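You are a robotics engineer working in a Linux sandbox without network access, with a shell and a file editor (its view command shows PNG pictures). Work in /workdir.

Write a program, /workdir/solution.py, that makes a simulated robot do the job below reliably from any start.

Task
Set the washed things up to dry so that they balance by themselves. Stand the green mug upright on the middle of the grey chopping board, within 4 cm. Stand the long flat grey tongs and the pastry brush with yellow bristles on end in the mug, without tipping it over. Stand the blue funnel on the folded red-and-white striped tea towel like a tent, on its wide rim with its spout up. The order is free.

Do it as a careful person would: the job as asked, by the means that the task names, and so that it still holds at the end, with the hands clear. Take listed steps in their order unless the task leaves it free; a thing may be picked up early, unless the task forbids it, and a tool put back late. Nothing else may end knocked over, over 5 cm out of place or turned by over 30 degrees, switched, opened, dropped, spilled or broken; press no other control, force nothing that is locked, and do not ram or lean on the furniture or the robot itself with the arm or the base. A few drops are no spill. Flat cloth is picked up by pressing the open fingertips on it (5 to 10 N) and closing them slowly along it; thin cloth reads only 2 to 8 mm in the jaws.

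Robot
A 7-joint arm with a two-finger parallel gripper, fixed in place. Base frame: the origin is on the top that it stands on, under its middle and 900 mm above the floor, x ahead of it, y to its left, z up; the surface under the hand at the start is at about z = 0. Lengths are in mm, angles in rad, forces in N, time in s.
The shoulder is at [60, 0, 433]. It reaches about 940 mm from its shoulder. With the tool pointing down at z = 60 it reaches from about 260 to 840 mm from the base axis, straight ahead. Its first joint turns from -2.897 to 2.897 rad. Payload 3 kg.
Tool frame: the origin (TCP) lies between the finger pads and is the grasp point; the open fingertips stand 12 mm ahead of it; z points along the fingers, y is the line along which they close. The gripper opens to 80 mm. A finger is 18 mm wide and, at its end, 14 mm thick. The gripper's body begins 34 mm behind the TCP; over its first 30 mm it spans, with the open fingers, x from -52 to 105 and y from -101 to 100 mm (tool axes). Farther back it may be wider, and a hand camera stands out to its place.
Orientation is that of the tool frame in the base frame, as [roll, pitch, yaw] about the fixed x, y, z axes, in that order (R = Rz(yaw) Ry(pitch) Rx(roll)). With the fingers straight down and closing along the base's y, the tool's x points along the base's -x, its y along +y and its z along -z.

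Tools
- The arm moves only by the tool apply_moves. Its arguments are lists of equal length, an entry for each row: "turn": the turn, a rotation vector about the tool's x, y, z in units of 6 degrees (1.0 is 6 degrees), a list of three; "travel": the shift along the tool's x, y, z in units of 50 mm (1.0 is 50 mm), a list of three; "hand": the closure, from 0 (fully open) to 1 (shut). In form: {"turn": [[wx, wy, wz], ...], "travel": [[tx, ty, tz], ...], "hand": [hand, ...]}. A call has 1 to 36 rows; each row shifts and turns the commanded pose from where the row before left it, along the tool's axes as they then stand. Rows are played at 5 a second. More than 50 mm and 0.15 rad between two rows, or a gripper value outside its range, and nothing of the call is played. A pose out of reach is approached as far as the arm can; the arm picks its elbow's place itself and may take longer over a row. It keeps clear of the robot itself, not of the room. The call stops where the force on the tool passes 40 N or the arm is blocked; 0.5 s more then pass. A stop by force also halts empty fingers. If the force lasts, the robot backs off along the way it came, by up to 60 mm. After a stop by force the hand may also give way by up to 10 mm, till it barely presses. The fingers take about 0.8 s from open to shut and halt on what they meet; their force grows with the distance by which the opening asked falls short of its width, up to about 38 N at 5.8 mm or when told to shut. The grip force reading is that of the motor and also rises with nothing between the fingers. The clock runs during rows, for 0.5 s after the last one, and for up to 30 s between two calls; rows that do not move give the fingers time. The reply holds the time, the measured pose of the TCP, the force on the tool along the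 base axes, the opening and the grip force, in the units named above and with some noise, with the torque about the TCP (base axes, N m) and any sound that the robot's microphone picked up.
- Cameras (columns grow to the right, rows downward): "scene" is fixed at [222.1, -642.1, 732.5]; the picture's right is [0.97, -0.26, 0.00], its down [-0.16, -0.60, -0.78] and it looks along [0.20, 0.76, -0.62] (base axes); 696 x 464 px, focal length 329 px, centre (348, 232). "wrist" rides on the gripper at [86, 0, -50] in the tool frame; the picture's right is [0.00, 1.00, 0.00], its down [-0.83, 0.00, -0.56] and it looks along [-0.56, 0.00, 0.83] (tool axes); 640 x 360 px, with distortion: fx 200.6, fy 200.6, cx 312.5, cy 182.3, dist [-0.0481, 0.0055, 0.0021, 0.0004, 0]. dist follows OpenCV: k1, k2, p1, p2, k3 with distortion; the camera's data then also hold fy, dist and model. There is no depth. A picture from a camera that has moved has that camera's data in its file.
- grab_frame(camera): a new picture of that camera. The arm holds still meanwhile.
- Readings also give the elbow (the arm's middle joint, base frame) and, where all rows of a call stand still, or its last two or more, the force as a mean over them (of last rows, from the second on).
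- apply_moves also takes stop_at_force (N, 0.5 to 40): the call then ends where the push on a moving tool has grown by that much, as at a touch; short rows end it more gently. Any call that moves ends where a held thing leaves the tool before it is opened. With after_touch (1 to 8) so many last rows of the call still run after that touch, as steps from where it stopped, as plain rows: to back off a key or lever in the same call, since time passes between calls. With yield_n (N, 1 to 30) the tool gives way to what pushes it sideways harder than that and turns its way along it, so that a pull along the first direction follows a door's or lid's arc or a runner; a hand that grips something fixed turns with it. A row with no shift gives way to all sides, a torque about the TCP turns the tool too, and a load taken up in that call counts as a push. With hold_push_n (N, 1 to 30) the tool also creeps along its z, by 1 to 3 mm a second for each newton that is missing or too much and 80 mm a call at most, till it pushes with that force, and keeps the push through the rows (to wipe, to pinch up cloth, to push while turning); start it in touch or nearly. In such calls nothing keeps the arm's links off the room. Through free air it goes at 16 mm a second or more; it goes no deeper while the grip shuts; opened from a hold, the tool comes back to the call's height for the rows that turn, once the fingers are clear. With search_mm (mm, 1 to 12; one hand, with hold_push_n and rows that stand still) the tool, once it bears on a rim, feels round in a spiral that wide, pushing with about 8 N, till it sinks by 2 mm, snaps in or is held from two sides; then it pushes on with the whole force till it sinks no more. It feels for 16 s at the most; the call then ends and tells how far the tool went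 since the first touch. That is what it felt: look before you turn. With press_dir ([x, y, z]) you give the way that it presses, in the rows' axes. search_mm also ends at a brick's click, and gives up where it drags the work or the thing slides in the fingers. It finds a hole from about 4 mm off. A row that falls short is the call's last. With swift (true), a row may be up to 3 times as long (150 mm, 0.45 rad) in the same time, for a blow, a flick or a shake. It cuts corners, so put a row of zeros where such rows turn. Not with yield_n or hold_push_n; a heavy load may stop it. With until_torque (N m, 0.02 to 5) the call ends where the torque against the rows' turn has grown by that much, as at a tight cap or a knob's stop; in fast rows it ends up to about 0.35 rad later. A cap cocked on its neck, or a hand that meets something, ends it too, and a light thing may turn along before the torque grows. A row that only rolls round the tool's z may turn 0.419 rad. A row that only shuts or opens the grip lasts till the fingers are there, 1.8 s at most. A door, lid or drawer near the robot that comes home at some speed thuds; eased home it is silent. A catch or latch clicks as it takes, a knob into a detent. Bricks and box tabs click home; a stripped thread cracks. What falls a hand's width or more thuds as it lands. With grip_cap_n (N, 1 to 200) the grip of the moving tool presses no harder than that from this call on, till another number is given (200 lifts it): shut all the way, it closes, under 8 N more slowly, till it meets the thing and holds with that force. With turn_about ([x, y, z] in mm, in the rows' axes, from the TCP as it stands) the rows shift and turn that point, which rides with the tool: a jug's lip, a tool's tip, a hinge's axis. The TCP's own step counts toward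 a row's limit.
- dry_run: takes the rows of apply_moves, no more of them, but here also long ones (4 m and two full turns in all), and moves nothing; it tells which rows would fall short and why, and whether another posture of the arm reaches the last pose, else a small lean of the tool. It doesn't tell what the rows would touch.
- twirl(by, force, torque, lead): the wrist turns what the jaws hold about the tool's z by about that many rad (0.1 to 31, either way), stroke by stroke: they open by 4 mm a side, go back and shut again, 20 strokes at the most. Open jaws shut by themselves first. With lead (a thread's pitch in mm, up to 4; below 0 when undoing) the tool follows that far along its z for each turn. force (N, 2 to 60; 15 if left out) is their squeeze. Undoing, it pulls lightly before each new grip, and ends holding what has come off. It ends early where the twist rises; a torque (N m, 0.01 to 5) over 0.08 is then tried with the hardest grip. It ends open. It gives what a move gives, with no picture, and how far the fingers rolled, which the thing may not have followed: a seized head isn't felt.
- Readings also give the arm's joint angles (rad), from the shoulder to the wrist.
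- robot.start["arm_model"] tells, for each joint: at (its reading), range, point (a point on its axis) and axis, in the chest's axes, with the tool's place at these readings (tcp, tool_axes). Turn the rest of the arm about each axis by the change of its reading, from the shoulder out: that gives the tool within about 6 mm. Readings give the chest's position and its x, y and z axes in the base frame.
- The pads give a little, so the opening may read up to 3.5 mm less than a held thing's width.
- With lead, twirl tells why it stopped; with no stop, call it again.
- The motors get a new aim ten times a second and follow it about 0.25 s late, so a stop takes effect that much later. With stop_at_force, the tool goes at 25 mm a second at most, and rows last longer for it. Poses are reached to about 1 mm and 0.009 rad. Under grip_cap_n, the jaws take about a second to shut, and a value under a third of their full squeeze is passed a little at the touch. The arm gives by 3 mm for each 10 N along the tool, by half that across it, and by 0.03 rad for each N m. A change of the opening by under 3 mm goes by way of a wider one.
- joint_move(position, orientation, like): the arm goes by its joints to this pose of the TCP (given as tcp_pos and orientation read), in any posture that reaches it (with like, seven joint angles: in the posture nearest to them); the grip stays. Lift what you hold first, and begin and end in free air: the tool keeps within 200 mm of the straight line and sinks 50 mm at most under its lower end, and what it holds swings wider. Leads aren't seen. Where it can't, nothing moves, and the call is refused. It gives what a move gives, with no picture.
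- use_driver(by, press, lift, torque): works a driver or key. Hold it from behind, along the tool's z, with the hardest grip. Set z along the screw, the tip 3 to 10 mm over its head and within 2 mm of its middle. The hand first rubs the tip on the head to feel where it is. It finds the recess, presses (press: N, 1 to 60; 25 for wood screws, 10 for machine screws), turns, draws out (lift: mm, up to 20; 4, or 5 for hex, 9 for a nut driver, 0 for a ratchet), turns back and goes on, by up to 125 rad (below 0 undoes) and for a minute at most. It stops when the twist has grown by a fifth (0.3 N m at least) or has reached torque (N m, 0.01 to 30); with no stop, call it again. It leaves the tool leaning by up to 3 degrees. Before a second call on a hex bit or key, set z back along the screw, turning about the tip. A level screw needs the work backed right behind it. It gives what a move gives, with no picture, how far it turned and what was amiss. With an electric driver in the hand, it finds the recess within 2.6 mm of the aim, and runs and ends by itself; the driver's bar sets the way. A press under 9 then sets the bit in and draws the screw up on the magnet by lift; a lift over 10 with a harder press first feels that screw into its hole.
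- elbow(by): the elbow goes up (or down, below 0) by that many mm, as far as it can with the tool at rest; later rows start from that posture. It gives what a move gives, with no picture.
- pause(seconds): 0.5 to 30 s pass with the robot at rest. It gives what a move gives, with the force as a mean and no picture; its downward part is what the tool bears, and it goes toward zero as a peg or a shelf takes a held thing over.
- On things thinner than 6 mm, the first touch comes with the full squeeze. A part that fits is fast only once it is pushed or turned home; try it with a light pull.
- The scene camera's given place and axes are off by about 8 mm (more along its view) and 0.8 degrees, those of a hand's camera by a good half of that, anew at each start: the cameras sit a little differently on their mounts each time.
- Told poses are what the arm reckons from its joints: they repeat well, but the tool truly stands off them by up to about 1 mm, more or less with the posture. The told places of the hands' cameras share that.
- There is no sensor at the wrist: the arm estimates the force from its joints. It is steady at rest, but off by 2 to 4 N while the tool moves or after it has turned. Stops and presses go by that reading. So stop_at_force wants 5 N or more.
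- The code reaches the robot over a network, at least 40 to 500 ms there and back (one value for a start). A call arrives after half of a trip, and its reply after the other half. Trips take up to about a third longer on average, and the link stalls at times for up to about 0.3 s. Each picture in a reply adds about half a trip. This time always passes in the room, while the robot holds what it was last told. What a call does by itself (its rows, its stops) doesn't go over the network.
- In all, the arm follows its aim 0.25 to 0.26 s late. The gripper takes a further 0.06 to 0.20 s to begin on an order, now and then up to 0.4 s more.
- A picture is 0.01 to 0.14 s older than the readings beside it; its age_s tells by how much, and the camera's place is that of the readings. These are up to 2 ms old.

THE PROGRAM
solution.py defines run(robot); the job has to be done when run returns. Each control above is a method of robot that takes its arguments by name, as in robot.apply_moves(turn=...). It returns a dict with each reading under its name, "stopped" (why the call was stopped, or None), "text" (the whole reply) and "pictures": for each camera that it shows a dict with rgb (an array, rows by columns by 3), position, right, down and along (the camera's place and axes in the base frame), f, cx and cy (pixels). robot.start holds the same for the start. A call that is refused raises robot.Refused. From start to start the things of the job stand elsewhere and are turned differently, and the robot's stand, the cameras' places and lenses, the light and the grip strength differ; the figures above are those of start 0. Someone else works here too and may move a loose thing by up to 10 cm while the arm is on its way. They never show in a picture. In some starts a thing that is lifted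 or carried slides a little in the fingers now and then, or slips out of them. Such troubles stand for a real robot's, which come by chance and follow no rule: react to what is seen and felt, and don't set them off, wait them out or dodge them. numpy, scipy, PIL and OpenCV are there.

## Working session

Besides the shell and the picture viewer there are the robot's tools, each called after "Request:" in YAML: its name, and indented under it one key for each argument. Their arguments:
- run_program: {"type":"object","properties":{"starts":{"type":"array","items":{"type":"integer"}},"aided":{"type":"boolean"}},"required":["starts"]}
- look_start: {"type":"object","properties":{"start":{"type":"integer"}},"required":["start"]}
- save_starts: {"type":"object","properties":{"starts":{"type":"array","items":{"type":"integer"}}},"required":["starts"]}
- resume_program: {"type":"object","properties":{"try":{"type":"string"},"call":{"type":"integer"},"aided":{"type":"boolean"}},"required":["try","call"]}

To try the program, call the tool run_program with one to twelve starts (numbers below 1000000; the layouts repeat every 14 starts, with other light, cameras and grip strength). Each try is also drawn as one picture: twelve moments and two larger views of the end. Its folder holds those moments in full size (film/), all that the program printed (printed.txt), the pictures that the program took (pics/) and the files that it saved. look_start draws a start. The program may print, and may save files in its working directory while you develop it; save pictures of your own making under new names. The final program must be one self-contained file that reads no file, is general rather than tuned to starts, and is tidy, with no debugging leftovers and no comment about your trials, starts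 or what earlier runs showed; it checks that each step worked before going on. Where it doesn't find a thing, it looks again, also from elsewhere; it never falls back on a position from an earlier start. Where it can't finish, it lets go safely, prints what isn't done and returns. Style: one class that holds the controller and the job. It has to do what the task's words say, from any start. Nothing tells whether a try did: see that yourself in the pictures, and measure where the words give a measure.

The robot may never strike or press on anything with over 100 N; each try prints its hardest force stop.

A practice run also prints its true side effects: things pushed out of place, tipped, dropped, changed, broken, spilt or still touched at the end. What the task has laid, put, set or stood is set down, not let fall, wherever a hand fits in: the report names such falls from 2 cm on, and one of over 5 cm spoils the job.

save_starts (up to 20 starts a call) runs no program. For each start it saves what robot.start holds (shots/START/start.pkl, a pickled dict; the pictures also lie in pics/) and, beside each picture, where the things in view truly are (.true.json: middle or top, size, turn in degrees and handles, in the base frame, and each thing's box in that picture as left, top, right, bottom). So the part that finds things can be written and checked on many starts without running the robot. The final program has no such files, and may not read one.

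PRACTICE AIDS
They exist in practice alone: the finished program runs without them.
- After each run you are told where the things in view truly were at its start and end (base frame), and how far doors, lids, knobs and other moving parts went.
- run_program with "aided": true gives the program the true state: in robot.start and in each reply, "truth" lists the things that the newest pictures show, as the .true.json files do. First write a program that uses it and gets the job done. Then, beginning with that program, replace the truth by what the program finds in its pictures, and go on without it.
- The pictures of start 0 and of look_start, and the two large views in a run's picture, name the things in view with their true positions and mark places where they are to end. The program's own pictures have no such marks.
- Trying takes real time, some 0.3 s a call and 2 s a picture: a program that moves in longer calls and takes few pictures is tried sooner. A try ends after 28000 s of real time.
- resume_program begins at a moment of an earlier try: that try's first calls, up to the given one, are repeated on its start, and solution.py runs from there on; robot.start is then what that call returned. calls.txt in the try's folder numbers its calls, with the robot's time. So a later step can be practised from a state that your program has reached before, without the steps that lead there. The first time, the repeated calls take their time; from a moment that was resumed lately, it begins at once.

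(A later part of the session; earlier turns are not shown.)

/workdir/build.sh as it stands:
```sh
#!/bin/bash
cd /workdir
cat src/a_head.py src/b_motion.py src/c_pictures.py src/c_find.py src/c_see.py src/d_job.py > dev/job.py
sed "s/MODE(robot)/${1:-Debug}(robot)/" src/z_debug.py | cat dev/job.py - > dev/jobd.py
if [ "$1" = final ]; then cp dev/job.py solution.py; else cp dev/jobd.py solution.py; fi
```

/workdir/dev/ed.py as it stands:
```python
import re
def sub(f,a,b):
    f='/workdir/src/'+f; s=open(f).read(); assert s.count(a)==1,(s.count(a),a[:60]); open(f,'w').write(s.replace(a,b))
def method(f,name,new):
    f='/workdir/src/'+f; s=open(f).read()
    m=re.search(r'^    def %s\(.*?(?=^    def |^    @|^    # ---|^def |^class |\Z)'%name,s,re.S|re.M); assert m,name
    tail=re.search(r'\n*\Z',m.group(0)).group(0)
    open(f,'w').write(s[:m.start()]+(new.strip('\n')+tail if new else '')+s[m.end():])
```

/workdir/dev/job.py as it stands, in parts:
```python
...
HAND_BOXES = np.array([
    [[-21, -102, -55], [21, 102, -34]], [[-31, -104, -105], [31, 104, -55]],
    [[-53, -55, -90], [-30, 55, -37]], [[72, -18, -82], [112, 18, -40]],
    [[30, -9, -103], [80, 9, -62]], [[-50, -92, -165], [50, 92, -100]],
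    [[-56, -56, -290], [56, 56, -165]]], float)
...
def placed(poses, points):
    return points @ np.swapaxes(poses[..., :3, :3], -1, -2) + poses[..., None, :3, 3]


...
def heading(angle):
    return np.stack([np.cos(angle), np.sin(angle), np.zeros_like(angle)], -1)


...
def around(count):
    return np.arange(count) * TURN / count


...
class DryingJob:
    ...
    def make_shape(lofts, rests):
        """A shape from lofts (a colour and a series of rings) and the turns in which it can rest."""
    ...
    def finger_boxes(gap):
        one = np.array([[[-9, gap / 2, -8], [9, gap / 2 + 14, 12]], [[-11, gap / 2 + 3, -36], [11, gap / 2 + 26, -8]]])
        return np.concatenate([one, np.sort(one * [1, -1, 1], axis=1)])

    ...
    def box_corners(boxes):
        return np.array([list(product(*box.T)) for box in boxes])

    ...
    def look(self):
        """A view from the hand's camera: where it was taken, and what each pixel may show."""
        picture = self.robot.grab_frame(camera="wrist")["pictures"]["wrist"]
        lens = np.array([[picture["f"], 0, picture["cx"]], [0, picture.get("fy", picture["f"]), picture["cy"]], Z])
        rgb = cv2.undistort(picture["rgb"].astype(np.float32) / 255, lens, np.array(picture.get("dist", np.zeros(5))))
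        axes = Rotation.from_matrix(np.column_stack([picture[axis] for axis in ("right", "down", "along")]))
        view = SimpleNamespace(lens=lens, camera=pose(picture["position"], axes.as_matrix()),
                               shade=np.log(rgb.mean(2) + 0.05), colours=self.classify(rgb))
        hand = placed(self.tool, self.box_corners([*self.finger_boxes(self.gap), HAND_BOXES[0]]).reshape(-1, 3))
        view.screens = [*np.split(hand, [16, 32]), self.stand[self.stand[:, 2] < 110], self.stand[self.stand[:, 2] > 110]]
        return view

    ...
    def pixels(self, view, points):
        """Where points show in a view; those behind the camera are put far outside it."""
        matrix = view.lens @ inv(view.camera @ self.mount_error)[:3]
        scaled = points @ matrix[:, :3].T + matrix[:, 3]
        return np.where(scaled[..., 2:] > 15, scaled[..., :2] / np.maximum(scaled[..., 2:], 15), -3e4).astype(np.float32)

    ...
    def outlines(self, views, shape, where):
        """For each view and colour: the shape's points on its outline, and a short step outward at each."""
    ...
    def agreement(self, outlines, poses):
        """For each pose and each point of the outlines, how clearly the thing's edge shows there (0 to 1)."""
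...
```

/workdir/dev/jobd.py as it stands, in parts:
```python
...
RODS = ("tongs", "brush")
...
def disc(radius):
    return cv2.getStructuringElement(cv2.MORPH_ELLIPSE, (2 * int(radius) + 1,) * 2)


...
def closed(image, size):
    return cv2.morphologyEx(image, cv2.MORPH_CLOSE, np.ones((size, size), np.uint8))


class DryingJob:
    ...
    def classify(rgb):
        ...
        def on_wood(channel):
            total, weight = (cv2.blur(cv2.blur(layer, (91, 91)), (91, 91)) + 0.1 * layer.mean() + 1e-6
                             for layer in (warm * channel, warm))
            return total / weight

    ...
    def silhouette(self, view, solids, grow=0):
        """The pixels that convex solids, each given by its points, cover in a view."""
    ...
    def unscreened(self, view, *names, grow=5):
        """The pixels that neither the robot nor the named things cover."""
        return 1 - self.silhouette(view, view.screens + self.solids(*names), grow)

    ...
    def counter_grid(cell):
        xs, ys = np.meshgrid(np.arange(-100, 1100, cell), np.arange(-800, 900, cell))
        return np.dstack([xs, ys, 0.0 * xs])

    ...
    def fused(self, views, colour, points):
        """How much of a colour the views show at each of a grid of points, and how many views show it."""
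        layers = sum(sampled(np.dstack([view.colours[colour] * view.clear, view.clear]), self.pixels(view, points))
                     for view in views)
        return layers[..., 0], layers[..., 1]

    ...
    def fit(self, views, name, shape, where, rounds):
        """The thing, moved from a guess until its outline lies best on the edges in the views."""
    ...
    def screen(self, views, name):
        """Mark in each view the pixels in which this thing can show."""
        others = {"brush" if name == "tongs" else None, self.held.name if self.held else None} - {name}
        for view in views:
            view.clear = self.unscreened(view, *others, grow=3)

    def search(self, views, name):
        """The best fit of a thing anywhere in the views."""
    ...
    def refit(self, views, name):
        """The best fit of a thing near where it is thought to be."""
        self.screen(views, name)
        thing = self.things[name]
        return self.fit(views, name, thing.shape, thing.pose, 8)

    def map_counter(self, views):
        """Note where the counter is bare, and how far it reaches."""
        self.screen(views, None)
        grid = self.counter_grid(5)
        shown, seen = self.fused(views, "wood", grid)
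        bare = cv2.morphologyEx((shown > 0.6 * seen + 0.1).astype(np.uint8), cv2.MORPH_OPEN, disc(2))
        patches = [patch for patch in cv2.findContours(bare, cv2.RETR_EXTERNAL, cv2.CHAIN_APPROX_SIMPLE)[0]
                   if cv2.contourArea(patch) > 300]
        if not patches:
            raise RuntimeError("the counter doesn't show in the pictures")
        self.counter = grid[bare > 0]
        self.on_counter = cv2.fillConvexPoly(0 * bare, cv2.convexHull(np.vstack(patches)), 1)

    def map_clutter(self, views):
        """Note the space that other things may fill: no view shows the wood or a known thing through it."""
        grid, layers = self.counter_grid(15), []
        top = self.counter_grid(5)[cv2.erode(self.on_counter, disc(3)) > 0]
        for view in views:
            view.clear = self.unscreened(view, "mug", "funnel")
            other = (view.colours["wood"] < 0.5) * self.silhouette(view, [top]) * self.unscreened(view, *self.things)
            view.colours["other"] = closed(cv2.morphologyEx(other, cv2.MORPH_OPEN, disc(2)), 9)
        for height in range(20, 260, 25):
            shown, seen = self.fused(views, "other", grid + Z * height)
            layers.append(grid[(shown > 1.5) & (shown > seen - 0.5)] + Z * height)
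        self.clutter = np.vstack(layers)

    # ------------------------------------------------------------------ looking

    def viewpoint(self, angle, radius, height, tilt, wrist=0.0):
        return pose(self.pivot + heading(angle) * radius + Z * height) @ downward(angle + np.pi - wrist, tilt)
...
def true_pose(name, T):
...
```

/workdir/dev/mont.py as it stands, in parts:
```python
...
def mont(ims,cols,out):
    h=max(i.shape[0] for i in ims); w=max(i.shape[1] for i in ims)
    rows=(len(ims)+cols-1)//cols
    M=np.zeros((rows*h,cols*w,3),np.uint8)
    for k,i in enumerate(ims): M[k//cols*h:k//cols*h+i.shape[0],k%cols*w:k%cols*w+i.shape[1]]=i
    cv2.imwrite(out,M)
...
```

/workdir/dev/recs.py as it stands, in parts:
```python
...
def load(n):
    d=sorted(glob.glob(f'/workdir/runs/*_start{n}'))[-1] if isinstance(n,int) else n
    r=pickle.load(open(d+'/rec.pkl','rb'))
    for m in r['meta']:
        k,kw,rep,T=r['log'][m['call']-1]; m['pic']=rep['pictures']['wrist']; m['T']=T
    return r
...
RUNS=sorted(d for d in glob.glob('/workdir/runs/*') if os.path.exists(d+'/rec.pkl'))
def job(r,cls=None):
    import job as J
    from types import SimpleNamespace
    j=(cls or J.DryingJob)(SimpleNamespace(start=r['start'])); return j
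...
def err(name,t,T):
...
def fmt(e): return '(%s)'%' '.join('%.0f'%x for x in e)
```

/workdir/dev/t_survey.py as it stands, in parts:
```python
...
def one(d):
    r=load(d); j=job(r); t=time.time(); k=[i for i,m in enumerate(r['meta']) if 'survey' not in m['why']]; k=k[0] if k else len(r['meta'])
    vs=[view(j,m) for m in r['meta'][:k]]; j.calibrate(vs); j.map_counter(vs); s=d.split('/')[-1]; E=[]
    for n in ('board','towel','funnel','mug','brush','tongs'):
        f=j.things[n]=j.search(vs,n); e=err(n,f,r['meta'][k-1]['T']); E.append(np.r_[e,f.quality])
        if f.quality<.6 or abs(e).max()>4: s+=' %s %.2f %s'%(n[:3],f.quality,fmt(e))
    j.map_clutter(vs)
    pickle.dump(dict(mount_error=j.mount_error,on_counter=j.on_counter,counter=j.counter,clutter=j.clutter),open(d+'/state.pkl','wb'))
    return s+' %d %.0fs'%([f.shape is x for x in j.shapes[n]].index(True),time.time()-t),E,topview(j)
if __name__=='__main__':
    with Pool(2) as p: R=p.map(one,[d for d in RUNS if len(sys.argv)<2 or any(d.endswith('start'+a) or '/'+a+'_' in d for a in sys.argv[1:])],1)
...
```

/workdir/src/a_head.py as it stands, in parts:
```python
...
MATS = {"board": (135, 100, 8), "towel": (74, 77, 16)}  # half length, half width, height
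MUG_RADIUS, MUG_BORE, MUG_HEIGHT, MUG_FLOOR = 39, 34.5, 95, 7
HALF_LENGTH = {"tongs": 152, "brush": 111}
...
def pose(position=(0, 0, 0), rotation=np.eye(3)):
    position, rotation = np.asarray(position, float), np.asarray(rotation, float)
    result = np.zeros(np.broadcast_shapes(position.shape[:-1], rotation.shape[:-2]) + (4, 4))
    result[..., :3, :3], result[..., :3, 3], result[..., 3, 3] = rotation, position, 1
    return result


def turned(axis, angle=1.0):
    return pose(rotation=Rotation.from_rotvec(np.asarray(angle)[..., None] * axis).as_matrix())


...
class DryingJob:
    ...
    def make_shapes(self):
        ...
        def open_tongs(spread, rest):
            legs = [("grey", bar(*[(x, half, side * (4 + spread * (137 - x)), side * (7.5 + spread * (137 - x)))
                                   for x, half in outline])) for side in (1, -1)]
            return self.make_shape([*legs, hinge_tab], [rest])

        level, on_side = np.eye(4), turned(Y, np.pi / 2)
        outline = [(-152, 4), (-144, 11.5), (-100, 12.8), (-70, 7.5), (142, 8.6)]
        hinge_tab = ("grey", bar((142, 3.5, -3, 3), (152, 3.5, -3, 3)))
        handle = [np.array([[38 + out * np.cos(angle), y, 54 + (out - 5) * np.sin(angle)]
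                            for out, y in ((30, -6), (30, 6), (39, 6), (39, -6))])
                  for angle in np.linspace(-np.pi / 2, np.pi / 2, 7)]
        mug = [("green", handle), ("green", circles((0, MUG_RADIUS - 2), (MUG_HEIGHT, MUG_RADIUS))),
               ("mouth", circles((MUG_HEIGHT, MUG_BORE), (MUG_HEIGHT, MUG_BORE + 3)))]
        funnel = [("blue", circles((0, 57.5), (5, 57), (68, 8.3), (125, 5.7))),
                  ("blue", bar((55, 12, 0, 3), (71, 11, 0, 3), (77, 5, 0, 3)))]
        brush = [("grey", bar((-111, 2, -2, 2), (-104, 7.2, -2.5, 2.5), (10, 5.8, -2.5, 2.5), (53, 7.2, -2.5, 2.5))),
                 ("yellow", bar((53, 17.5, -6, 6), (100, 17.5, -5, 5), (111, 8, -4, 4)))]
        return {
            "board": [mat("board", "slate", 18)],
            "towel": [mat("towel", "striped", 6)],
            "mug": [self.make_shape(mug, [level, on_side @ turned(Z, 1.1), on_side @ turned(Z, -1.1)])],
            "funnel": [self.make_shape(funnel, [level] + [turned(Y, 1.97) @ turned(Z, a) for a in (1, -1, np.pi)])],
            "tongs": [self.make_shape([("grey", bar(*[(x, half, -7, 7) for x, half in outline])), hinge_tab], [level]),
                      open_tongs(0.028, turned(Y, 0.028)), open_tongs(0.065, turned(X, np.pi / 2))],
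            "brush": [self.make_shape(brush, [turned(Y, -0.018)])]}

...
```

View /workdir/pics/v.png

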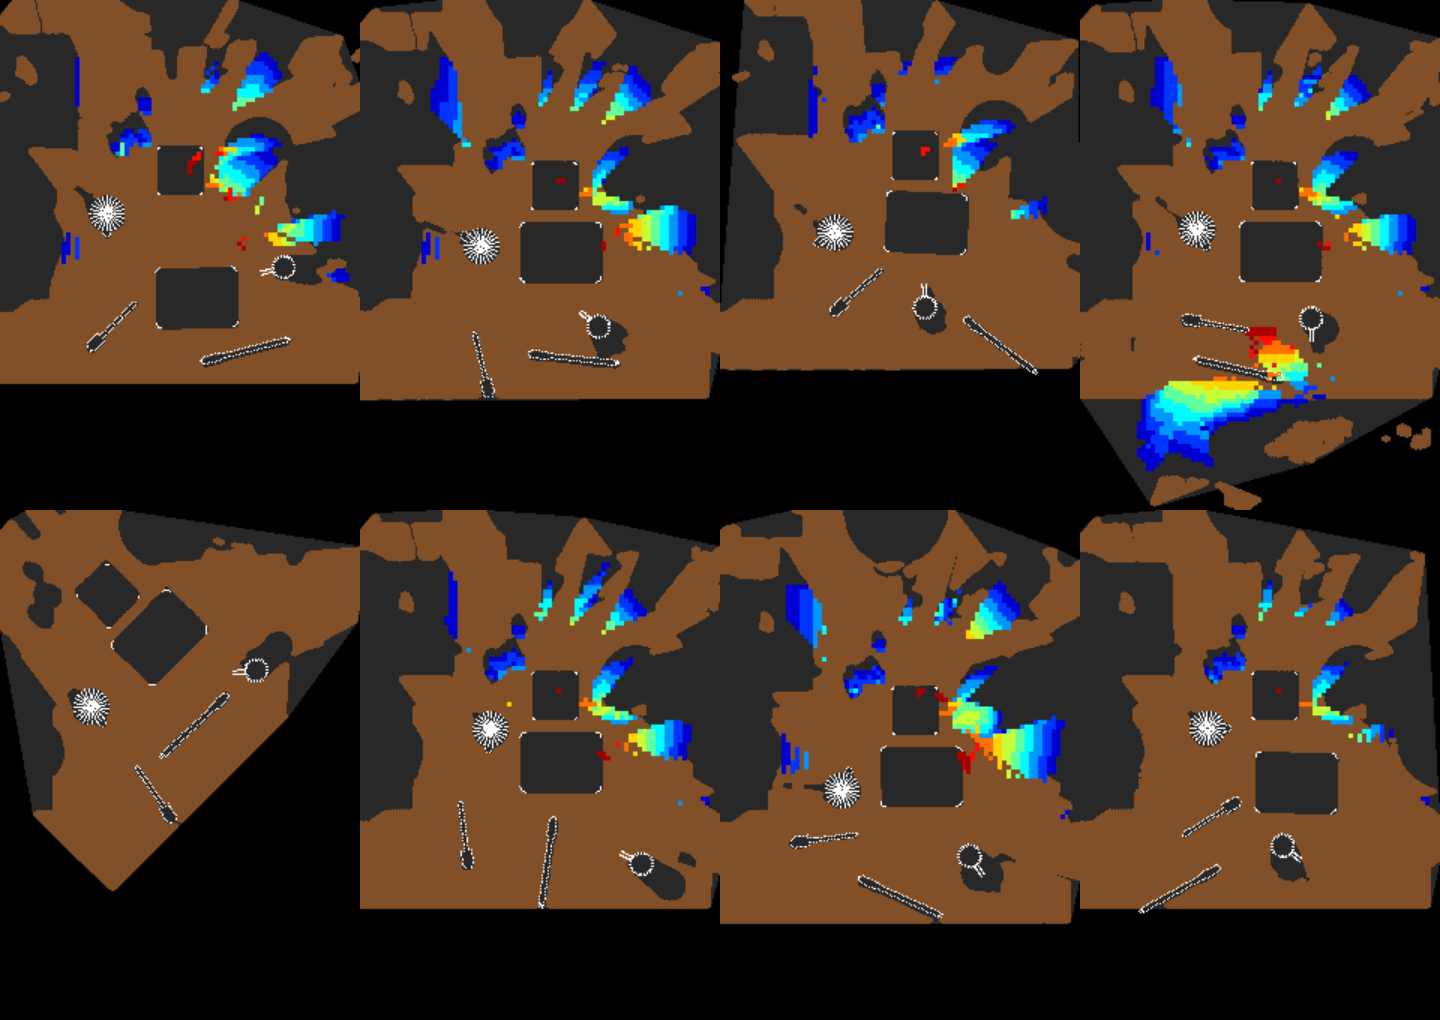

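```bash
cd /workdir && python - <<'E'
import sys; sys.path.insert(0,'dev')
from ed import *
sub('c_pictures.py','0.1 * layer.mean()','0.25 * layer.mean()')
method('c_find.py','map_counter','''
    def map_counter(self, views):
        """Note where the counter is bare, and how far it reaches."""
        self.screen(views, None)
        grid = self.counter_grid(5)
        shown, seen = self.fused(views, "wood", grid)
        bare = cv2.morphologyEx((shown > 0.6 * seen + 0.25).astype(np.uint8), cv2.MORPH_OPEN, disc(2))
        if not bare.any():
            raise RuntimeError("the counter doesn't show in the pictures")
        patches = cv2.findContours(closed(bare, 11), cv2.RETR_EXTERNAL, cv2.CHAIN_APPROX_SIMPLE)[0]
        self.on_counter = cv2.fillConvexPoly(0 * bare, cv2.convexHull(max(patches, key=cv2.contourArea)), 1)
        self.counter = grid[bare * self.on_counter > 0]
''')
method('c_find.py','map_clutter','''
    def map_clutter(self, views):
        """Note the space that other things may fill: no view shows the wood or a known thing through it."""
        top = self.counter_grid(5)[cv2.erode(self.on_counter, disc(5)) > 0]
        for view in views:
            view.clear = self.unscreened(view, "mug", "funnel")
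            other = (view.colours["wood"] < 0.3) * self.silhouette(view, [top]) * self.unscreened(view, *self.things)
            view.colours["other"] = closed(cv2.morphologyEx(other, cv2.MORPH_OPEN, disc(2)), 9)
        grid, layers, borne = self.counter_grid(15), [], True
        for height in range(30, 260, 20):
            shown, seen = self.fused(views, "other", grid + Z * height)
            filled = (shown > 0.5) & (shown > 0.7 * seen) & borne & (norm(grid - self.pivot, axis=2) > 220)
            layers.append(grid[filled] + Z * height)
            borne = filled | (height < 70)
        self.clutter = np.vstack(layers)
''')
E
./build.sh Debug; export OMP_NUM_THREADS=1; python dev/t_survey.py
cat > dev/t_replay.py <<'E'
import sys,time; sys.path.insert(0,'dev')
from recs import *
from jobd import true_pose,SimpleNamespace,RODS,inv,Rotation
from multiprocessing import Pool
cv2.setNumThreads(1)
def setup(d):
    r=load(d); j=job(r); d=d if isinstance(d,str) else sorted(glob.glob(f'/workdir/runs/*_start{d}'))[-1]
    j.__dict__.update(pickle.load(open(d+'/state.pkl','rb'))); return r,j
def at(j,m):
    j.things={k:SimpleNamespace(pose=P,shape=j.shapes[k][0]) for k,P in m['things'].items()}
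    j.held=m['held'] and SimpleNamespace(name=m['held'][0],grip=m['held'][1]); return view(j,m)
def one(d):
    r,j=setup(d); s=d.split('start')[-1]+':'; M=r['meta']; mode=sys.argv[1]; Q=[]
    for i,m in enumerate(M):
        if mode=='hover' and m['why'][-1]=='pick':
            v=at(j,m); n=min(('mug','funnel',*RODS),key=lambda n:np.linalg.norm((m['things'][n]-m['tool'])[:2,3]))
            f=j.refit([v],n); e=err(n,f,m['T']); s+=' %d%s %.2f%s'%(i,n[:3],f.quality,fmt(e) if abs(e).max()>2.5 else '')
        if mode=='held' and m['held']:
            v=at(j,m); n=m['held'][0]; f0=(j.screen([v],n),j.fit([v],n,j.things[n].shape,j.things[n].pose,0))[1]; f=j.refit([v],n)
            D=inv(j.things[n].pose)@f.pose; e=np.r_[D[:3,3],np.degrees(np.arccos(min(1,D[0,0] if n in RODS else D[2,2])))]
            s+=' %d%s %.1f>%.1f%s'%(i,n[:3],f0.quality,f.quality,fmt(e))
        if mode=='inspect' and 'inspect' in m['why'] and (i+1==len(M) or 'inspect' not in M[i+1]['why']):
            vs=[at(j,M[i-1]),at(j,m)]; T=m['T']; s+=' |%d'%i
            for n in ('funnel','mug','brush','tongs'):
                P=true_pose(n,T)
                if np.linalg.norm((P-(m['tool']+M[i-1]['tool'])/2)[:2,3])>190 : continue
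                f=j.things[n]=j.search(vs,n); e=err(n,f,T)
                if f.quality<.6 or abs(e).max()>5: s+=' %s%s %.2f%s'%(n[:3],'^' if abs(P[2,0])>.5 else '',f.quality,fmt(e))
    return s
if __name__=='__main__':
    with Pool(2) as p: R=p.map(one,[d for d in RUNS if len(sys.argv)<3 or any(d.endswith('start'+a) or '/'+a+'_' in d for a in sys.argv[2:])],1)
    print('\n'.join(R).replace('-0 ','0 '))
E
python dev/t_replay.py hover; python dev/t_replay.py held
```

```text
006_start140 0 9s; 006_start141 0 8s; 006_start142 bru 0.91 (4 -0 -0 1) 0 8s; 006_start143 bru 0.88 (4 1 -0 1) 0 8s; 006_start144 0 7s; 006_start151 0 8s; 007_start146 0 8s; 007_start148 0 8s; 007_start149 tow 0.69 (-1 4 0 0) 0 8s; 007_start152 0 8s; 008_start16 mug 0.57 (2 1 -0 -1) 0 8s; 008_start27 0 7s; 008_start31 0 8s; 008_start33 mug 0.56 (0 1 -0 -1) 0 8s; 008_start38 0 8s; 008_start7 0 7s
[[0.62, 0.57, 0.0, 0.11, 0.95], [1.47, 0.78, 0.0, 0.3, 0.72], [0.43, 0.69, 0.3, 0.33, 0.73], [1.13, 1.07, 0.2, 0.72, 0.72], [2.42, 0.69, 0.34, 1.16, 0.89], [0.74, 1.01, 0.04, 0.3, 0.87]]
140: 5fun 0.85 10mug 0.46 15ton 0.87(1 0 3 1) 20bru 0.86
141: 5fun 0.88 10mug 0.57 15ton 0.84(4 1 0 0) 20bru 0.85(3 0 2 1)
142: 5fun 0.91 10mug 0.12(-45 56 0 1) 13mug 0.59 18ton 0.77 23bru 0.83(3 0 2 1)
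143: 5fun 0.77 10mug 0.68(-1 3 0 -2) 13mug 0.66 18ton 0.89(3 1 1 0) 23bru 0.83(3 2 0 1) 28bru 0.71(-6 -1 -4 0)
144: 5fun 0.80 8fun 0.91 13mug 0.54 18ton 0.83 23bru 0.83(3 1 2 1) 26bru 0.84(3 1 2 1) 30bru 0.84
151: 5fun 0.87 10mug 0.14(24 19 0 -1) 13mug 0.57 18ton 0.84(1 1 6 2) 23bru 0.83
146: 5fun 0.83 10mug 0.49(2 -2 0 6) 15ton 0.86 20bru 0.82 24bru 0.83
148: 5fun 0.88 10mug 0.41(1 -3 0 -30) 13mug 0.50 18ton 0.83 23bru 0.74(4 0 1 0)
149: 5fun 0.87 10mug 0.48 15ton 0.87 20bru 0.86 25bru 0.86(4 1 2 1)
152: 5fun 0.89 10mug 0.42 15ton 0.82(4 1 0 0) 20bru 0.85(5 -1 1 1) 25bru 0.64
16: 5fun 0.91 10mug 0.52 15ton 0.84 20bru 0.80(4 0 3 2)
27: 5fun 0.90 10mug 0.63(2 1 0 -11) 15ton 0.91(1 0 3 1) 20bru 0.72
31: 5fun 0.79 10mug 0.51(-3 0 0 -0) 15ton 0.90(0 0 4 1) 20bru 0.68
33: 5fun 0.71 10mug 0.41(1 -3 0 -3) 15ton 0.84 19ton 0.83(3 0 -7 0) 22ton 0.71(81 -2 0 2) 25ton 0.83(1 0 -7 0) 30bru 0.58
38: 5fun 0.90 10mug 0.56 15ton 0.87 20bru 0.81
7: 5fun 0.79 20fun 0.69 25mug 0.57 30ton 0.87(1 3 0 0) 35bru 0.84 40bru 0.85(3 0 1 1) 44bru 0.85(4 0 2 1)
140: 6fun 0.8>0.9(0 0 0 1) 7fun 0.8>0.9(0 0 1 1) 11mug 0.6>0.7(1 0 0 1) 12mug 0.5>0.7(0 2 0 1) 16ton 0.7>0.9(4 1 0 0) 17ton 0.6>0.8(10 0 1 3) 21bru 0.8>0.9(10 0 0 1) 22bru 0.7>0.8(7 0 2 2)
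141: 6fun 0.7>0.8(0 0 -3 0) 7fun 0.8>0.9(0 0 0 1) 11mug 0.3>0.6(-3 3 -2 2) 12mug 0.4>0.6(-2 2 -2 1) 16ton 0.8>0.9(3 -1 -1 0) 17ton 0.7>0.8(5 0 -1 1) 21bru 0.8>0.9(10 0 0 1) 22bru 0.6>0.6(2 1 0 1)
142: 6fun 0.8>0.9(0 -1 -2 0) 7fun 0.9>0.9(-1 0 0 0) 14mug 0.3>0.5(-3 2 -1 2) 15mug 0.5>0.6(-1 1 0 1) 19ton 0.8>0.9(-23 -1 2 0) 20ton 0.6>0.8(-1 -1 0 0) 24bru 0.8>0.9(9 1 2 1) 25bru 0.4>0.7(11 1 -1 1)
143: 6fun 0.7>0.8(-1 0 -3 1) 7fun 0.7>0.8(-1 0 -2 1) 14mug 0.4>0.7(3 0 -1 2) 15mug 0.6>0.8(1 1 -1 1) 19ton 0.7>0.8(-11 -1 -1 0) 20ton 0.6>0.7(-1 -1 0 1) 24bru 0.5>0.8(0 1 -2 0) 25bru 0.1>0.3(43 1 -9 4) 29bru 0.7>0.8(5 0 0 1) 30bru 0.3>0.4(6 1 -1 0) 31bru 0.6>0.7(5 0 -1 1)
144: 9fun 0.8>0.9(0 0 0 0) 10fun 0.7>0.8(1 -1 0 0) 14mug 0.4>0.6(1 -2 0 2) 15mug 0.5>0.6(1 0 1 1) 19ton 0.8>0.9(-4 -1 3 0) 20ton 0.8>0.8(-1 0 1 1) 27bru 0.8>0.9(11 0 1 1) 31bru 0.8>0.9(11 0 1 1) 32bru 0.7>0.7(1 0 0 0)
151: 6fun 0.7>0.8(0 0 -2 0) 7fun 0.8>0.9(-1 1 0 0) 14mug 0.2>0.6(1 -1 1 3) 15mug 0.1>0.7(-1 3 0 2) 19ton 0.7>0.8(7 -1 -1 0) 20ton 0.7>0.8(4 -1 0 1) 24bru 0.7>0.9(11 -1 1 1) 25bru 0.5>0.7(7 -1 1 3)
146: 6fun 0.6>0.8(1 0 -2 1) 7fun 0.7>0.8(1 0 -1 1) 11mug 0.4>0.6(1 0 -1 2) 12mug 0.3>0.7(-1 -1 0 1) 16ton 0.4>0.8(6 -1 -2 0) 17ton 0.4>0.7(15 0 4 9) 21bru 0.4>0.7(1 1 -5 1) 25bru 0.3>0.9(7 -2 1 0) 26bru 0.3>0.7(8 -1 1 3)
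148: 6fun 0.8>0.9(-1 0 1 0) 7fun 0.8>0.9(0 0 3 0) 14mug 0.4>0.6(0 -1 2 2) 15mug 0.2>0.7(-1 -4 1 2) 19ton 0.9>0.9(3 0 3 0) 20ton 0.8>0.8(0 0 0 0) 24bru 0.7>0.8(2 -1 -1 0) 25bru 0.5>0.7(3 1 0 1)
149: 6fun 0.7>0.8(0 0 -1 1) 7fun 0.8>0.9(0 -1 0 0) 11mug 0.3>0.6(3 4 1 2) 12mug 0.5>0.6(2 1 1 1) 16ton 0.7>0.9(-3 -1 1 0) 17ton 0.8>0.8(0 0 0 0) 21bru 0.4>0.8(1 -1 -2 2) 22bru 0.3>0.7(2 -1 1 9) 26bru 0.7>0.9(9 1 3 0) 27bru 0.6>0.7(8 1 3 3)
152: 6fun 0.9>0.9(0 0 0 0) 7fun 0.7>0.9(1 1 1 0) 11mug 0.4>0.6(-1 2 2 3) 12mug 0.4>0.6(0 2 -6 2) 16ton 0.8>0.8(2 0 0 0) 17ton 0.7>0.8(8 0 0 1) 21bru 0.5>0.8(8 -1 1 4) 22bru 0.4>0.8(10 0 -5 18) 26bru 0.5>0.7(-2 0 -4 0) 27bru 0.3>0.7(-3 0 -3 3)
16: 6fun 0.9>0.9(0 -1 -1 0) 7fun 0.9>0.9(0 0 0 0) 11mug 0.3>0.6(-2 1 -1 1) 12mug 0.4>0.6(-1 0 -1 1) 16ton 0.9>0.9(-17 0 -1 0) 17ton 0.8>0.8(0 0 0 0) 21bru 0.7>0.9(10 0 1 1) 22bru 0.7>0.7(0 0 -5 0)
27: 6fun 0.9>0.9(0 -1 -1 0) 7fun 0.9>0.9(0 0 0 0) 11mug 0.4>0.7(1 1 1 0) 12mug 0.3>0.7(1 2 1 0) 16ton 0.8>0.8(-3 0 1 0) 17ton 0.6>0.8(-4 0 1 1) 21bru 0.7>0.8(-2 0 -1 0) 22bru 0.6>0.7(-3 1 -2 0)
31: 6fun 0.6>0.8(1 -1 -4 0) 7fun 0.6>0.8(1 -2 -3 1) 11mug 0.4>0.7(2 3 0 1) 12mug 0.4>0.7(2 1 -4 1) 16ton 0.2>0.8(-9 -2 1 1) 17ton 0.6>0.7(-1 0 0 1) 21bru 0.3>0.7(-5 0 -2 0) 22bru 0.2>0.7(-5 -1 -3 1)
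33: 6fun 0.6>0.8(1 0 -4 0) 7fun 0.6>0.8(1 1 -3 0) 11mug 0.3>0.5(3 0 -2 2) 12mug 0.3>0.6(0 3 -1 2) 16ton 0.8>0.8(6 -1 -3 0) 26ton 0.8>0.9(6 -1 -5 2) 27ton 0.7>0.7(2 0 0 1) 31bru 0.3>0.8(1 1 -3 1) 32bru 0.2>0.6(0 2 -2 4)
38: 6fun 0.8>0.9(0 1 -1 0) 7fun 0.9>0.9(0 0 0 0) 11mug 0.5>0.6(-2 -3 0 2) 12mug 0.6>0.7(-1 -1 0 1) 16ton 0.8>0.9(1 0 2 0) 17ton 0.8>0.8(0 0 -1 0) 21bru 0.4>0.9(2 1 1 1) 22bru 0.6>0.8(8 1 3 2)
7: 6fun 0.1>0.8(0 -1 -23 1) 7fun 0.2>0.8(1 -2 -21 2) 8fun 0.2>0.8(0 0 -22 1) 9fun 0.3>0.8(1 0 -22 1) 10fun 0.3>0.8(1 0 -23 0) 11fun 0.3>0.8(1 1 -22 0) 12fun 0.3>0.8(0 1 -23 0) 13fun 0.2>0.8(0 0 -23 0) 14fun 0.2>0.8(1 0 -23 0) 15fun 0.3>0.8(1 1 -23 0) 16fun 0.3>0.8(1 0 -23 0) 17fun 0.2>0.8(1 0 -29 0) 21fun 0.4>0.7(1 -2 -7 0) 22fun 0.4>0.7(1 -1 -9 0) 26mug 0.4>0.6(-3 2 -1 2) 27mug 0.5>0.6(0 0 -1 1) 31ton 0.5>0.9(4 1 -1 0) 32ton 0.5>0.8(8 0 1 3) 36bru 0.3>0.7(1 -1 -8 1) 37bru 0.3>0.7(1 -1 -1 6) 41bru 0.9>0.9(10 1 0 1) 45bru 0.8>0.9(0 0 0 0) 46bru 0.7>0.7(1 0 1 2)
```

View /workdir/pics/v.png

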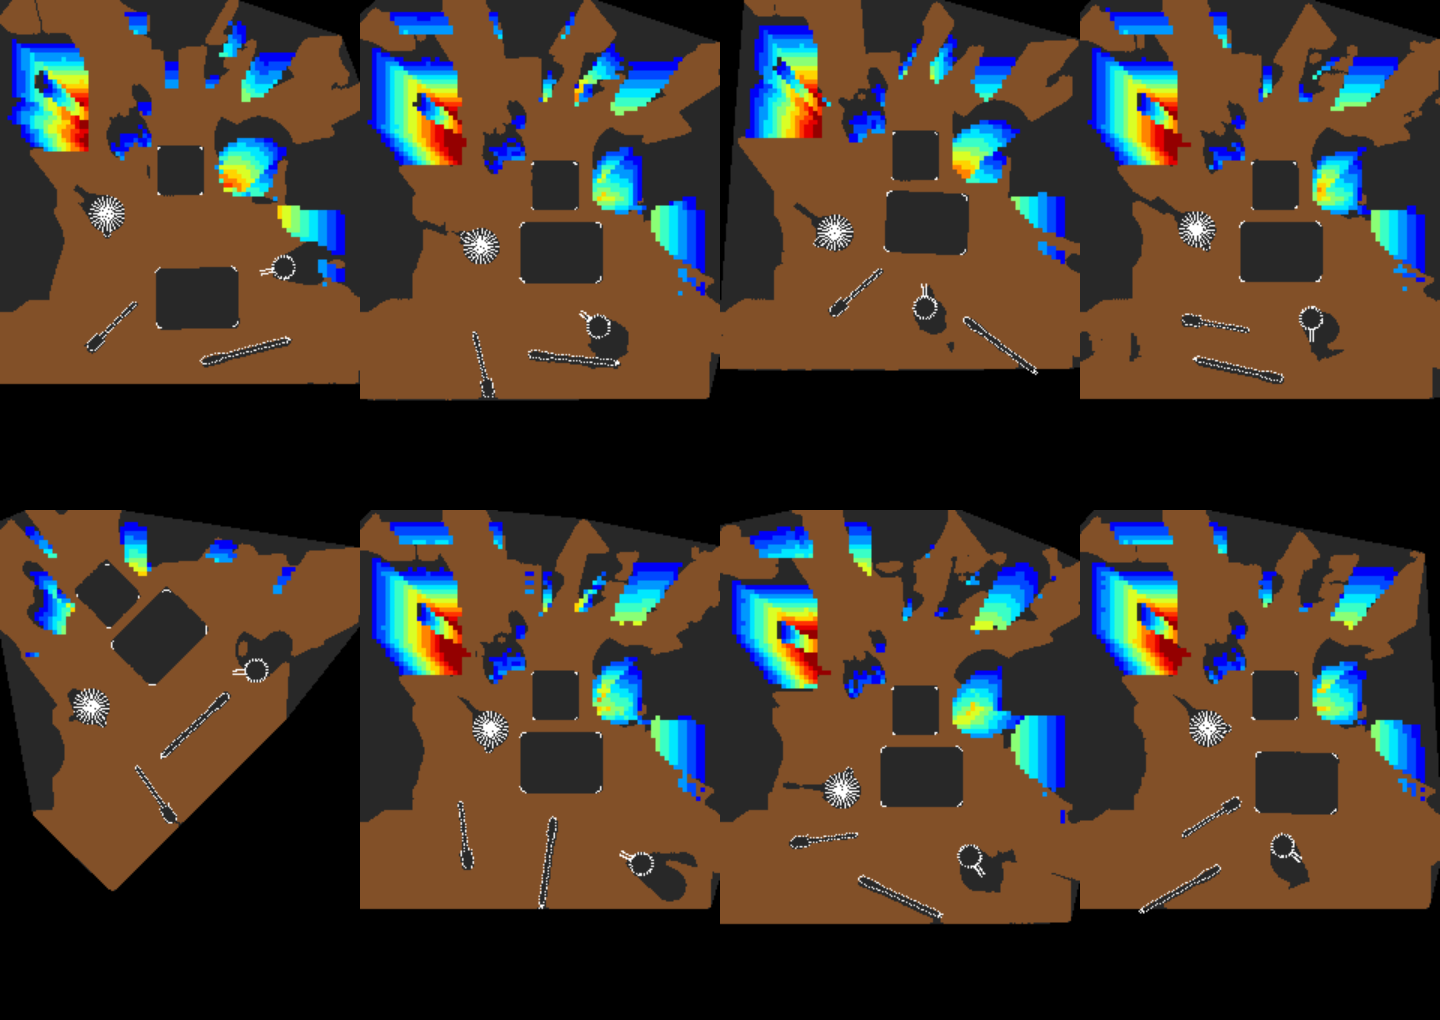

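```bash
cd /workdir && cat > dev/show2.py <<'E'
import sys; sys.path.insert(0,'dev')
from t_replay import *
def draw2(j,v,t,im,col):
    o=j.outlines([v],t.shape,t.pose)
    for part in o:
        sc=j.agreement([part],t.pose[None])[0,15:]
        for (x,y),s in zip(j.pixels(v,part[2]@t.pose[:3,:3].T+t.pose[:3,3]).round().astype(int),sc): cv2.circle(im,(x,y),1 if col is None else 0,col or ((255,255,0) if s>.5 else (255,0,255)),-1)
if __name__=='__main__':
  ims=[]
  for a in sys.argv[1:]:
    d,i,n=a.split(':'); r,j=setup(int(d)); m=r['meta'][int(i)]; v=at(j,m); f=j.refit([v],n); im=v.bgr.copy()
    draw2(j,v,j.things[n],im,(0,0,0)); draw2(j,v,f,im,None); ims.append(im[:,130:500])
  mont(ims,min(4,len(ims)),'pics/v.png')
E
python dev/show2.py 140:21:brush 152:22:brush 146:17:tongs 143:25:brush 142:19:tongs 152:10:mug 7:36:brush 149:22:brush; grep held runs/006_start143/log.txt | tail -5 | cut -c1-120;  grep held runs/007_start152/log.txt | tail -4 | cut -c1-120
```

```text
[89 132s]   held brush gap 14.5 model [356. 282.  35.] -170 0 true [356, 283, 35] -170 1 [28, 43]
[92 138s]   held brush gap 14.5 model [598.  34. 236.] 46 90 true [599, 33, 237] 39 91 [125, 349]
[111 170s]   held brush gap 14.0 model [663. -51.  44.] -2 0 true [663, -51, 44] -2 5 [28, 60]
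[114 176s]   held brush gap 14.0 model [598.  33. 236.] 44 90 true [598, 32, 235] 87 85 [123, 348]
[120 183s]   held brush gap 14.0 model [619.  44. 232.] 30 90 true [619, 43, 231] 48 85 [119, 342]
[85 126s]   held brush gap 11.2 model [251. 165.  36.] 179 0 true [251, 164, 36] 179 1 [28, 43]
[88 133s]   held brush gap 11.2 model [350. 245.  32.] -60 1 true [353, 243, 30] -60 13 [-1, 61]
[108 162s]   held brush gap 14.4 model [353. 243.  35.] -60 0 true [354, 244, 35] -60 5 [26, 43]
[111 166s]   held brush gap 14.4 model [556. -17. 236.] -44 79 true [555, -17, 235] -45 78 [124, 345]
```

View /workdir/pics/v.png

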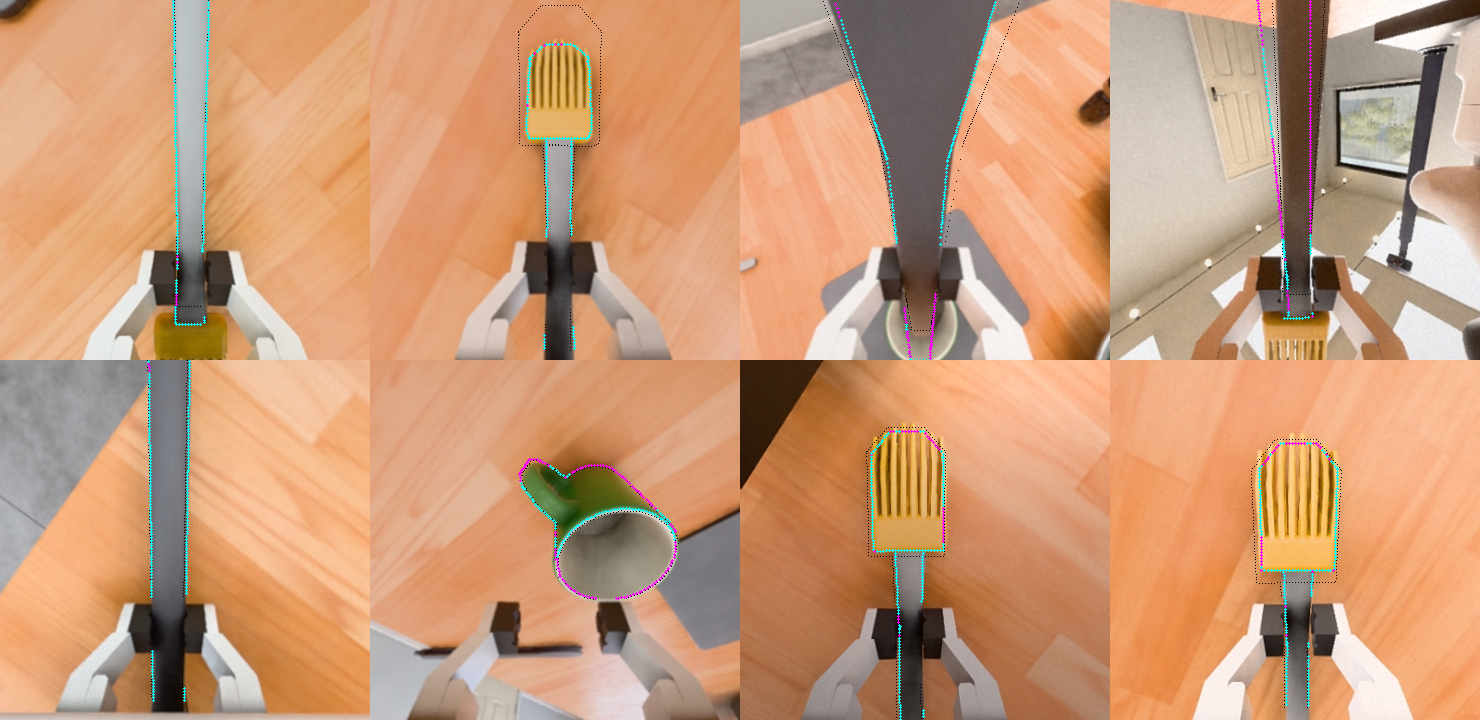

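```bash
cd /workdir && python - <<'E'
import sys; sys.path.insert(0,'dev')
from ed import *
sub('c_pictures.py','''        hand = placed(self.tool, self.box_corners([*self.finger_boxes(self.gap), HAND_BOXES[0]]).reshape(-1, 3))
        view.screens = [*np.split(hand, [16, 32]), self.stand[self.stand[:, 2] < 110], self.stand[self.stand[:, 2] > 110]]
''','''        fingers = self.box_corners(self.finger_boxes(self.gap)).reshape(2, 16, 3)
        if self.held and self.held.name == "brush":  # its head may lie in front of all but the fingertips
            fingers = fingers[:, :8]
        view.screens = [*placed(self.tool, fingers), *placed(self.tool, self.box_corners(HAND_BOXES[:1])),
                        self.stand[self.stand[:, 2] < 110], self.stand[self.stand[:, 2] > 110]]
''')
E
./build.sh Debug; export OMP_NUM_THREADS=1
cat > dev/t_shape.py <<'E'
import sys; sys.path.insert(0,'dev')
from t_replay import *
from job import *
def bar(*st): return [np.array([[x,-h,-t],[x,h,-t],[x,h,t],[x,-h,t]],float) for x,h,t in st]
def circles(*levels): return [heading(around(24))*r+Z*h for h,r in levels]
def brush(p): return [('grey',bar((p[0],2,2),(-104,p[1],2.5),(-45,p[2],2.5),(10,p[3],2.5),(p[5],p[4],2.5))),('yellow',bar((p[5],p[6],p[7]),(p[8],p[9],p[10]),(p[11],p[12],3)))]
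def tongs(p): return [('grey',bar((p[0],4,7),(-144,p[1],7),(p[2],p[3],7),(p[4],p[5],7),(20,p[6],7),(p[7],p[8],7))),('grey',bar((p[7],p[9],3),(p[10],p[9],3)))]
def mug(p):
    handle=[np.array([[38+o*np.cos(a),y,p[4]+(o-p[5])*np.sin(a)] for o,y in((p[6],-p[8]),(p[6],p[8]),(p[7],p[8]),(p[7],-p[8]))]) for a in np.linspace(-np.pi/2,np.pi/2,7)]
    return [('green',handle),('green',circles((0,p[0]),(10,p[1]),(95,p[2]))),('mouth',circles((95,30),(95,p[3])))]
P0=dict(brush=[-111,7.2,6.5,5.8,7.2,53,17.5,6,100,17.5,5,111,8],tongs=[-152,11.5,-100,12.8,-70,7.5,8,142,8.6,3.5,152],mug=[36,37,39,37.5,54,5,30,39,6])
def one(name):
    D=[]
    for d in RUNS:
        r,j=setup(d); M=r['meta']
        i=next(i for i,m in enumerate(M) if m['held'] and m['held'][0]==name)
        for m in (M[i-1],M[i]):
            v=at(j,m); j.screen([v],name); v.colours={k:v.colours[k] for k in('grey','yellow','green','mouth')}; del v.bgr; D.append((j.mount_error,v,j.things[name].pose))
    def sc(p):
        sh=j.make_shape(globals()[name](p),[np.eye(4)]); t=0
        for me,v,P in D: j.mount_error=me; t+=j.fit([v],name,sh,P,0).quality
        return t/len(D)
    p=np.array(P0[name],float); b=sc(p); b0=b
    for step in (2,1,1,.5,.5):
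        for k in range(len(p)):
            for s in(step,-step):
                q=p.copy(); q[k]+=s; c=sc(q)
                if c>b+.0005: b,p=c,q; break
    return name,round(b0,2),round(b,2),p.round(1).tolist()
with Pool(2) as p: print(*p.map(one,list(P0),1),sep='\n')
E
python dev/t_shape.py; time python dev/t_replay.py inspect
```

```text
('brush', np.float64(0.64), np.float64(0.7), [-110.0, 7.7, 6.5, 5.3, 7.2, 56.0, 16.5, 6.0, 99.0, 16.5, 3.0, 112.0, 5.0])
('tongs', np.float64(0.73), np.float64(0.73), [-152.0, 11.5, -101.0, 12.8, -72.0, 7.5, 8.0, 142.0, 8.6, 3.5, 150.0])
('mug', np.float64(0.43), np.float64(0.53), [35.5, 35.0, 38.5, 38.5, 54.0, 3.0, 32.0, 36.5, 6.0])
140: |9 |14 mug 0.54(1 -1 0 -1) |19 mug 0.55(-1 -1 0 -1) ton^ 0.60(-4 3 17 13) |24 mug 0.49(-1 -1 0 -1) ton^ 0.65(-3 1 15 12)
141: |9 |14 mug 0.53(-2 1 0 1) |19 mug 0.53(-3 0 0 1) |24 mug 0.45(-2 1 0 1) bru^ 0.49(-3 0 -3 9)
142: |9 |12 |17 mug 0.56(-2 1 0 2) |22 mug 0.58(-2 1 0 2) ton^ 0.64(-3 6 6 176) |27 mug 0.56(-2 0 0 2) bru^ 0.68(3 2 -7 19) ton^ 0.70(-4 -1 14 167)
143: |9 |12 |17 mug 0.57(-2 0 0 -1) |22 mug 0.52(-4 1 0 -3) ton^ 0.64(6 -10 12 11) |27 mug 0.46(-4 0 0 -2) ton^ 0.58(4 -3 5 6) |33 mug 0.45(-3 1 0 -2) bru^ 0.44(-2 11 -3 12)
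144: |7 |12 |17 mug 0.50(0 1 0 1) |22 mug 0.48(-1 2 0 1) |25 |29 |34 mug 0.51(1 2 0 2)
151: |9 |12 |17 mug 0.53(-1 -1 0 -1) |22 mug 0.51(-2 -1 0 -1) ton^ 0.61(2 -2 5 3) |27 mug 0.48(-2 -1 0 0) bru^ 0.60(-23 5 54 130)
146: |9 |14 mug 0.56(-1 -1 0 -1) |19 mug 0.47(-2 -1 0 -0) ton^ 0.75(3 1 6 3) |23 |28 mug 0.47(-1 -1 0 0) bru^ 0.58(4 -4 -3 23) ton^ 0.71(2 0 7 1)
148: |9 |12 |17 mug 0.57(-1 0 0 1) |22 mug 0.46(0 0 0 1) ton^ 0.67(7 0 6 4) |27 mug 0.46(-1 0 0 -0)
149: |9 |14 mug 0.59(0 2 0 -1) |19 mug 0.50(-1 1 0 -1) |24 |29 mug 0.42(-1 2 0 -2) bru^ 0.65(1 3 -5 9)
152: |9 |14 mug 0.54(0 1 0 1) |19 mug 0.42(-2 0 0 1) ton^ 0.69(2 3 8 2) |24 |29 mug 0.42(-1 1 0 0) bru^ 0.48(5 -11 5 162) ton^ 0.70(2 1 11 4)
16: |9 |14 mug 0.57(-2 1 0 2) |19 mug 0.54(-2 1 0 2) ton^ 0.63(-7 -1 13 170) |24 mug 0.52(-2 0 0 1) bru^ 0.69(2 -3 -4 12)
27: |9 |14 mug 0.52(-1 -1 0 -2) |19 mug 0.53(-2 -1 0 -2) ton^ 0.65(6 -8 12 10) |24 mug 0.51(-1 -1 0 -2) bru^ 0.67(1 9 -6 13) ton^ 0.60(4 -13 19 15)
31: |9 |14 mug 0.55(-2 1 0 -2) |19 mug 0.53(-2 1 0 -3) ton^ 0.64(2 -3 6 6) |24 mug 0.46(-1 2 0 -2) bru^ 0.55(0 13 1 10) ton^ 0.73(55 576 -329 101)
33: |9 |14 mug 0.57(-2 -1 0 -2) |18 ton 0.46(267 -193 -3 58) |21 ton 0.62(-15 -2 1 2) |24 ton 0.69(-14 0 0 2) |29 mug 0.55(-2 0 0 -2) ton^ 0.60(-5 7 5 8) |34 mug 0.54(-3 -1 0 -2) bru^ 0.66(4 7 -9 23) ton^ 0.62(-8 8 6 17)
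38: |9 |14 mug 0.53(-1 0 0 -0) |19 mug 0.45(-1 -2 0 -2) ton^ 0.73(2 2 4 7) |24 mug 0.46(-1 -2 0 -1) bru^ 0.63(1 0 -4 8) ton^ 0.71(0 7 7 6)
7: |19 |24 |29 mug 0.54(0 1 0 0) |34 mug 0.50(-2 1 0 1) |39 |43 |48 mug 0.48(-2 0 0 0) bru^ 0.74(0 -8 -5 26) ton^ 0.67(480 -293 496 121)
real	1m6.753s
user	2m3.640s
sys	0m0.870s
```

```bash
cd /workdir && python - <<'E'
import sys; sys.path.insert(0,'dev')
from ed import *
sub('a_head.py','(-104, 7.2, -2.5, 2.5), (10, 5.8, -2.5, 2.5), (53, 7.2, -2.5, 2.5)','(-104, 7.6, -2.5, 2.5), (10, 5.4, -2.5, 2.5), (56, 7.2, -2.5, 2.5)')
sub('a_head.py','bar((53, 17.5, -6, 6), (100, 17.5, -5, 5), (111, 8, -4, 4))','bar((56, 16.5, -6, 6), (100, 16.5, -4, 4), (111, 7, -3, 3))')
sub('a_head.py','turned(Y, -0.018)','turned(Y, -0.022)')
sub('a_head.py','54 + (out - 5)','54 + (out - 3)')
sub('a_head.py','((30, -6), (30, 6), (39, 6), (39, -6))','((31, -6), (31, 6), (37.5, 6), (37.5, -6))')
sub('a_head.py','circles((0, MUG_RADIUS - 2), (MUG_HEIGHT, MUG_RADIUS))','circles((0, MUG_RADIUS - 3), (MUG_HEIGHT, MUG_RADIUS))')
sub('a_head.py','(MUG_HEIGHT, MUG_BORE + 3)','(MUG_HEIGHT, MUG_RADIUS)')
sub('a_head.py','= 39, 34.5, 95, 7','= 38.5, 34.5, 95, 7')
E
./build.sh Debug; cat > dev/show3.py <<'E'
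import sys; sys.path.insert(0,'dev')
from show2 import *
ims=[]
for a in sys.argv[1:]:
    d,i,ns=a.split(':'); r,j=setup(int(d)); M=r['meta']; i=int(i); k=i
    while M[k-1]['why']==M[i]['why'] and i-k<2: k-=1
    vs=[at(j,m) for m in M[k:i+1]]; I=[v.bgr.copy() for v in vs]
    for n in ns.split(','):
        f=j.things[n]=j.search(vs,n); print(a,n,round(f.quality,2),f.length,fmt(err(n,f,M[i]['T'])))
        for v,im in zip(vs,I): draw2(j,v,f,im,None)
    ims+=[cv2.resize(im,None,fx=.8,fy=.8,interpolation=cv2.INTER_AREA) for im in I]
mont(ims,len(I),'pics/v.png')
E
python dev/show3.py 31:24:brush,tongs 7:48:brush,tongs 140:19:tongs 33:18:tongs
```

```text
31:24:brush,tongs brush 0.62 166 (1 6 -2 9)
31:24:brush,tongs tongs 0.72 157 (55 576 -330 101)
7:48:brush,tongs brush 0.72 172 (-1 -7 -3 27)
7:48:brush,tongs tongs 0.69 167 (541 -318 589 121)
140:19:tongs tongs 0.62 407 (-3 1 8 7)
33:18:tongs tongs 0.48 142 (266 -194 -3 59)
```

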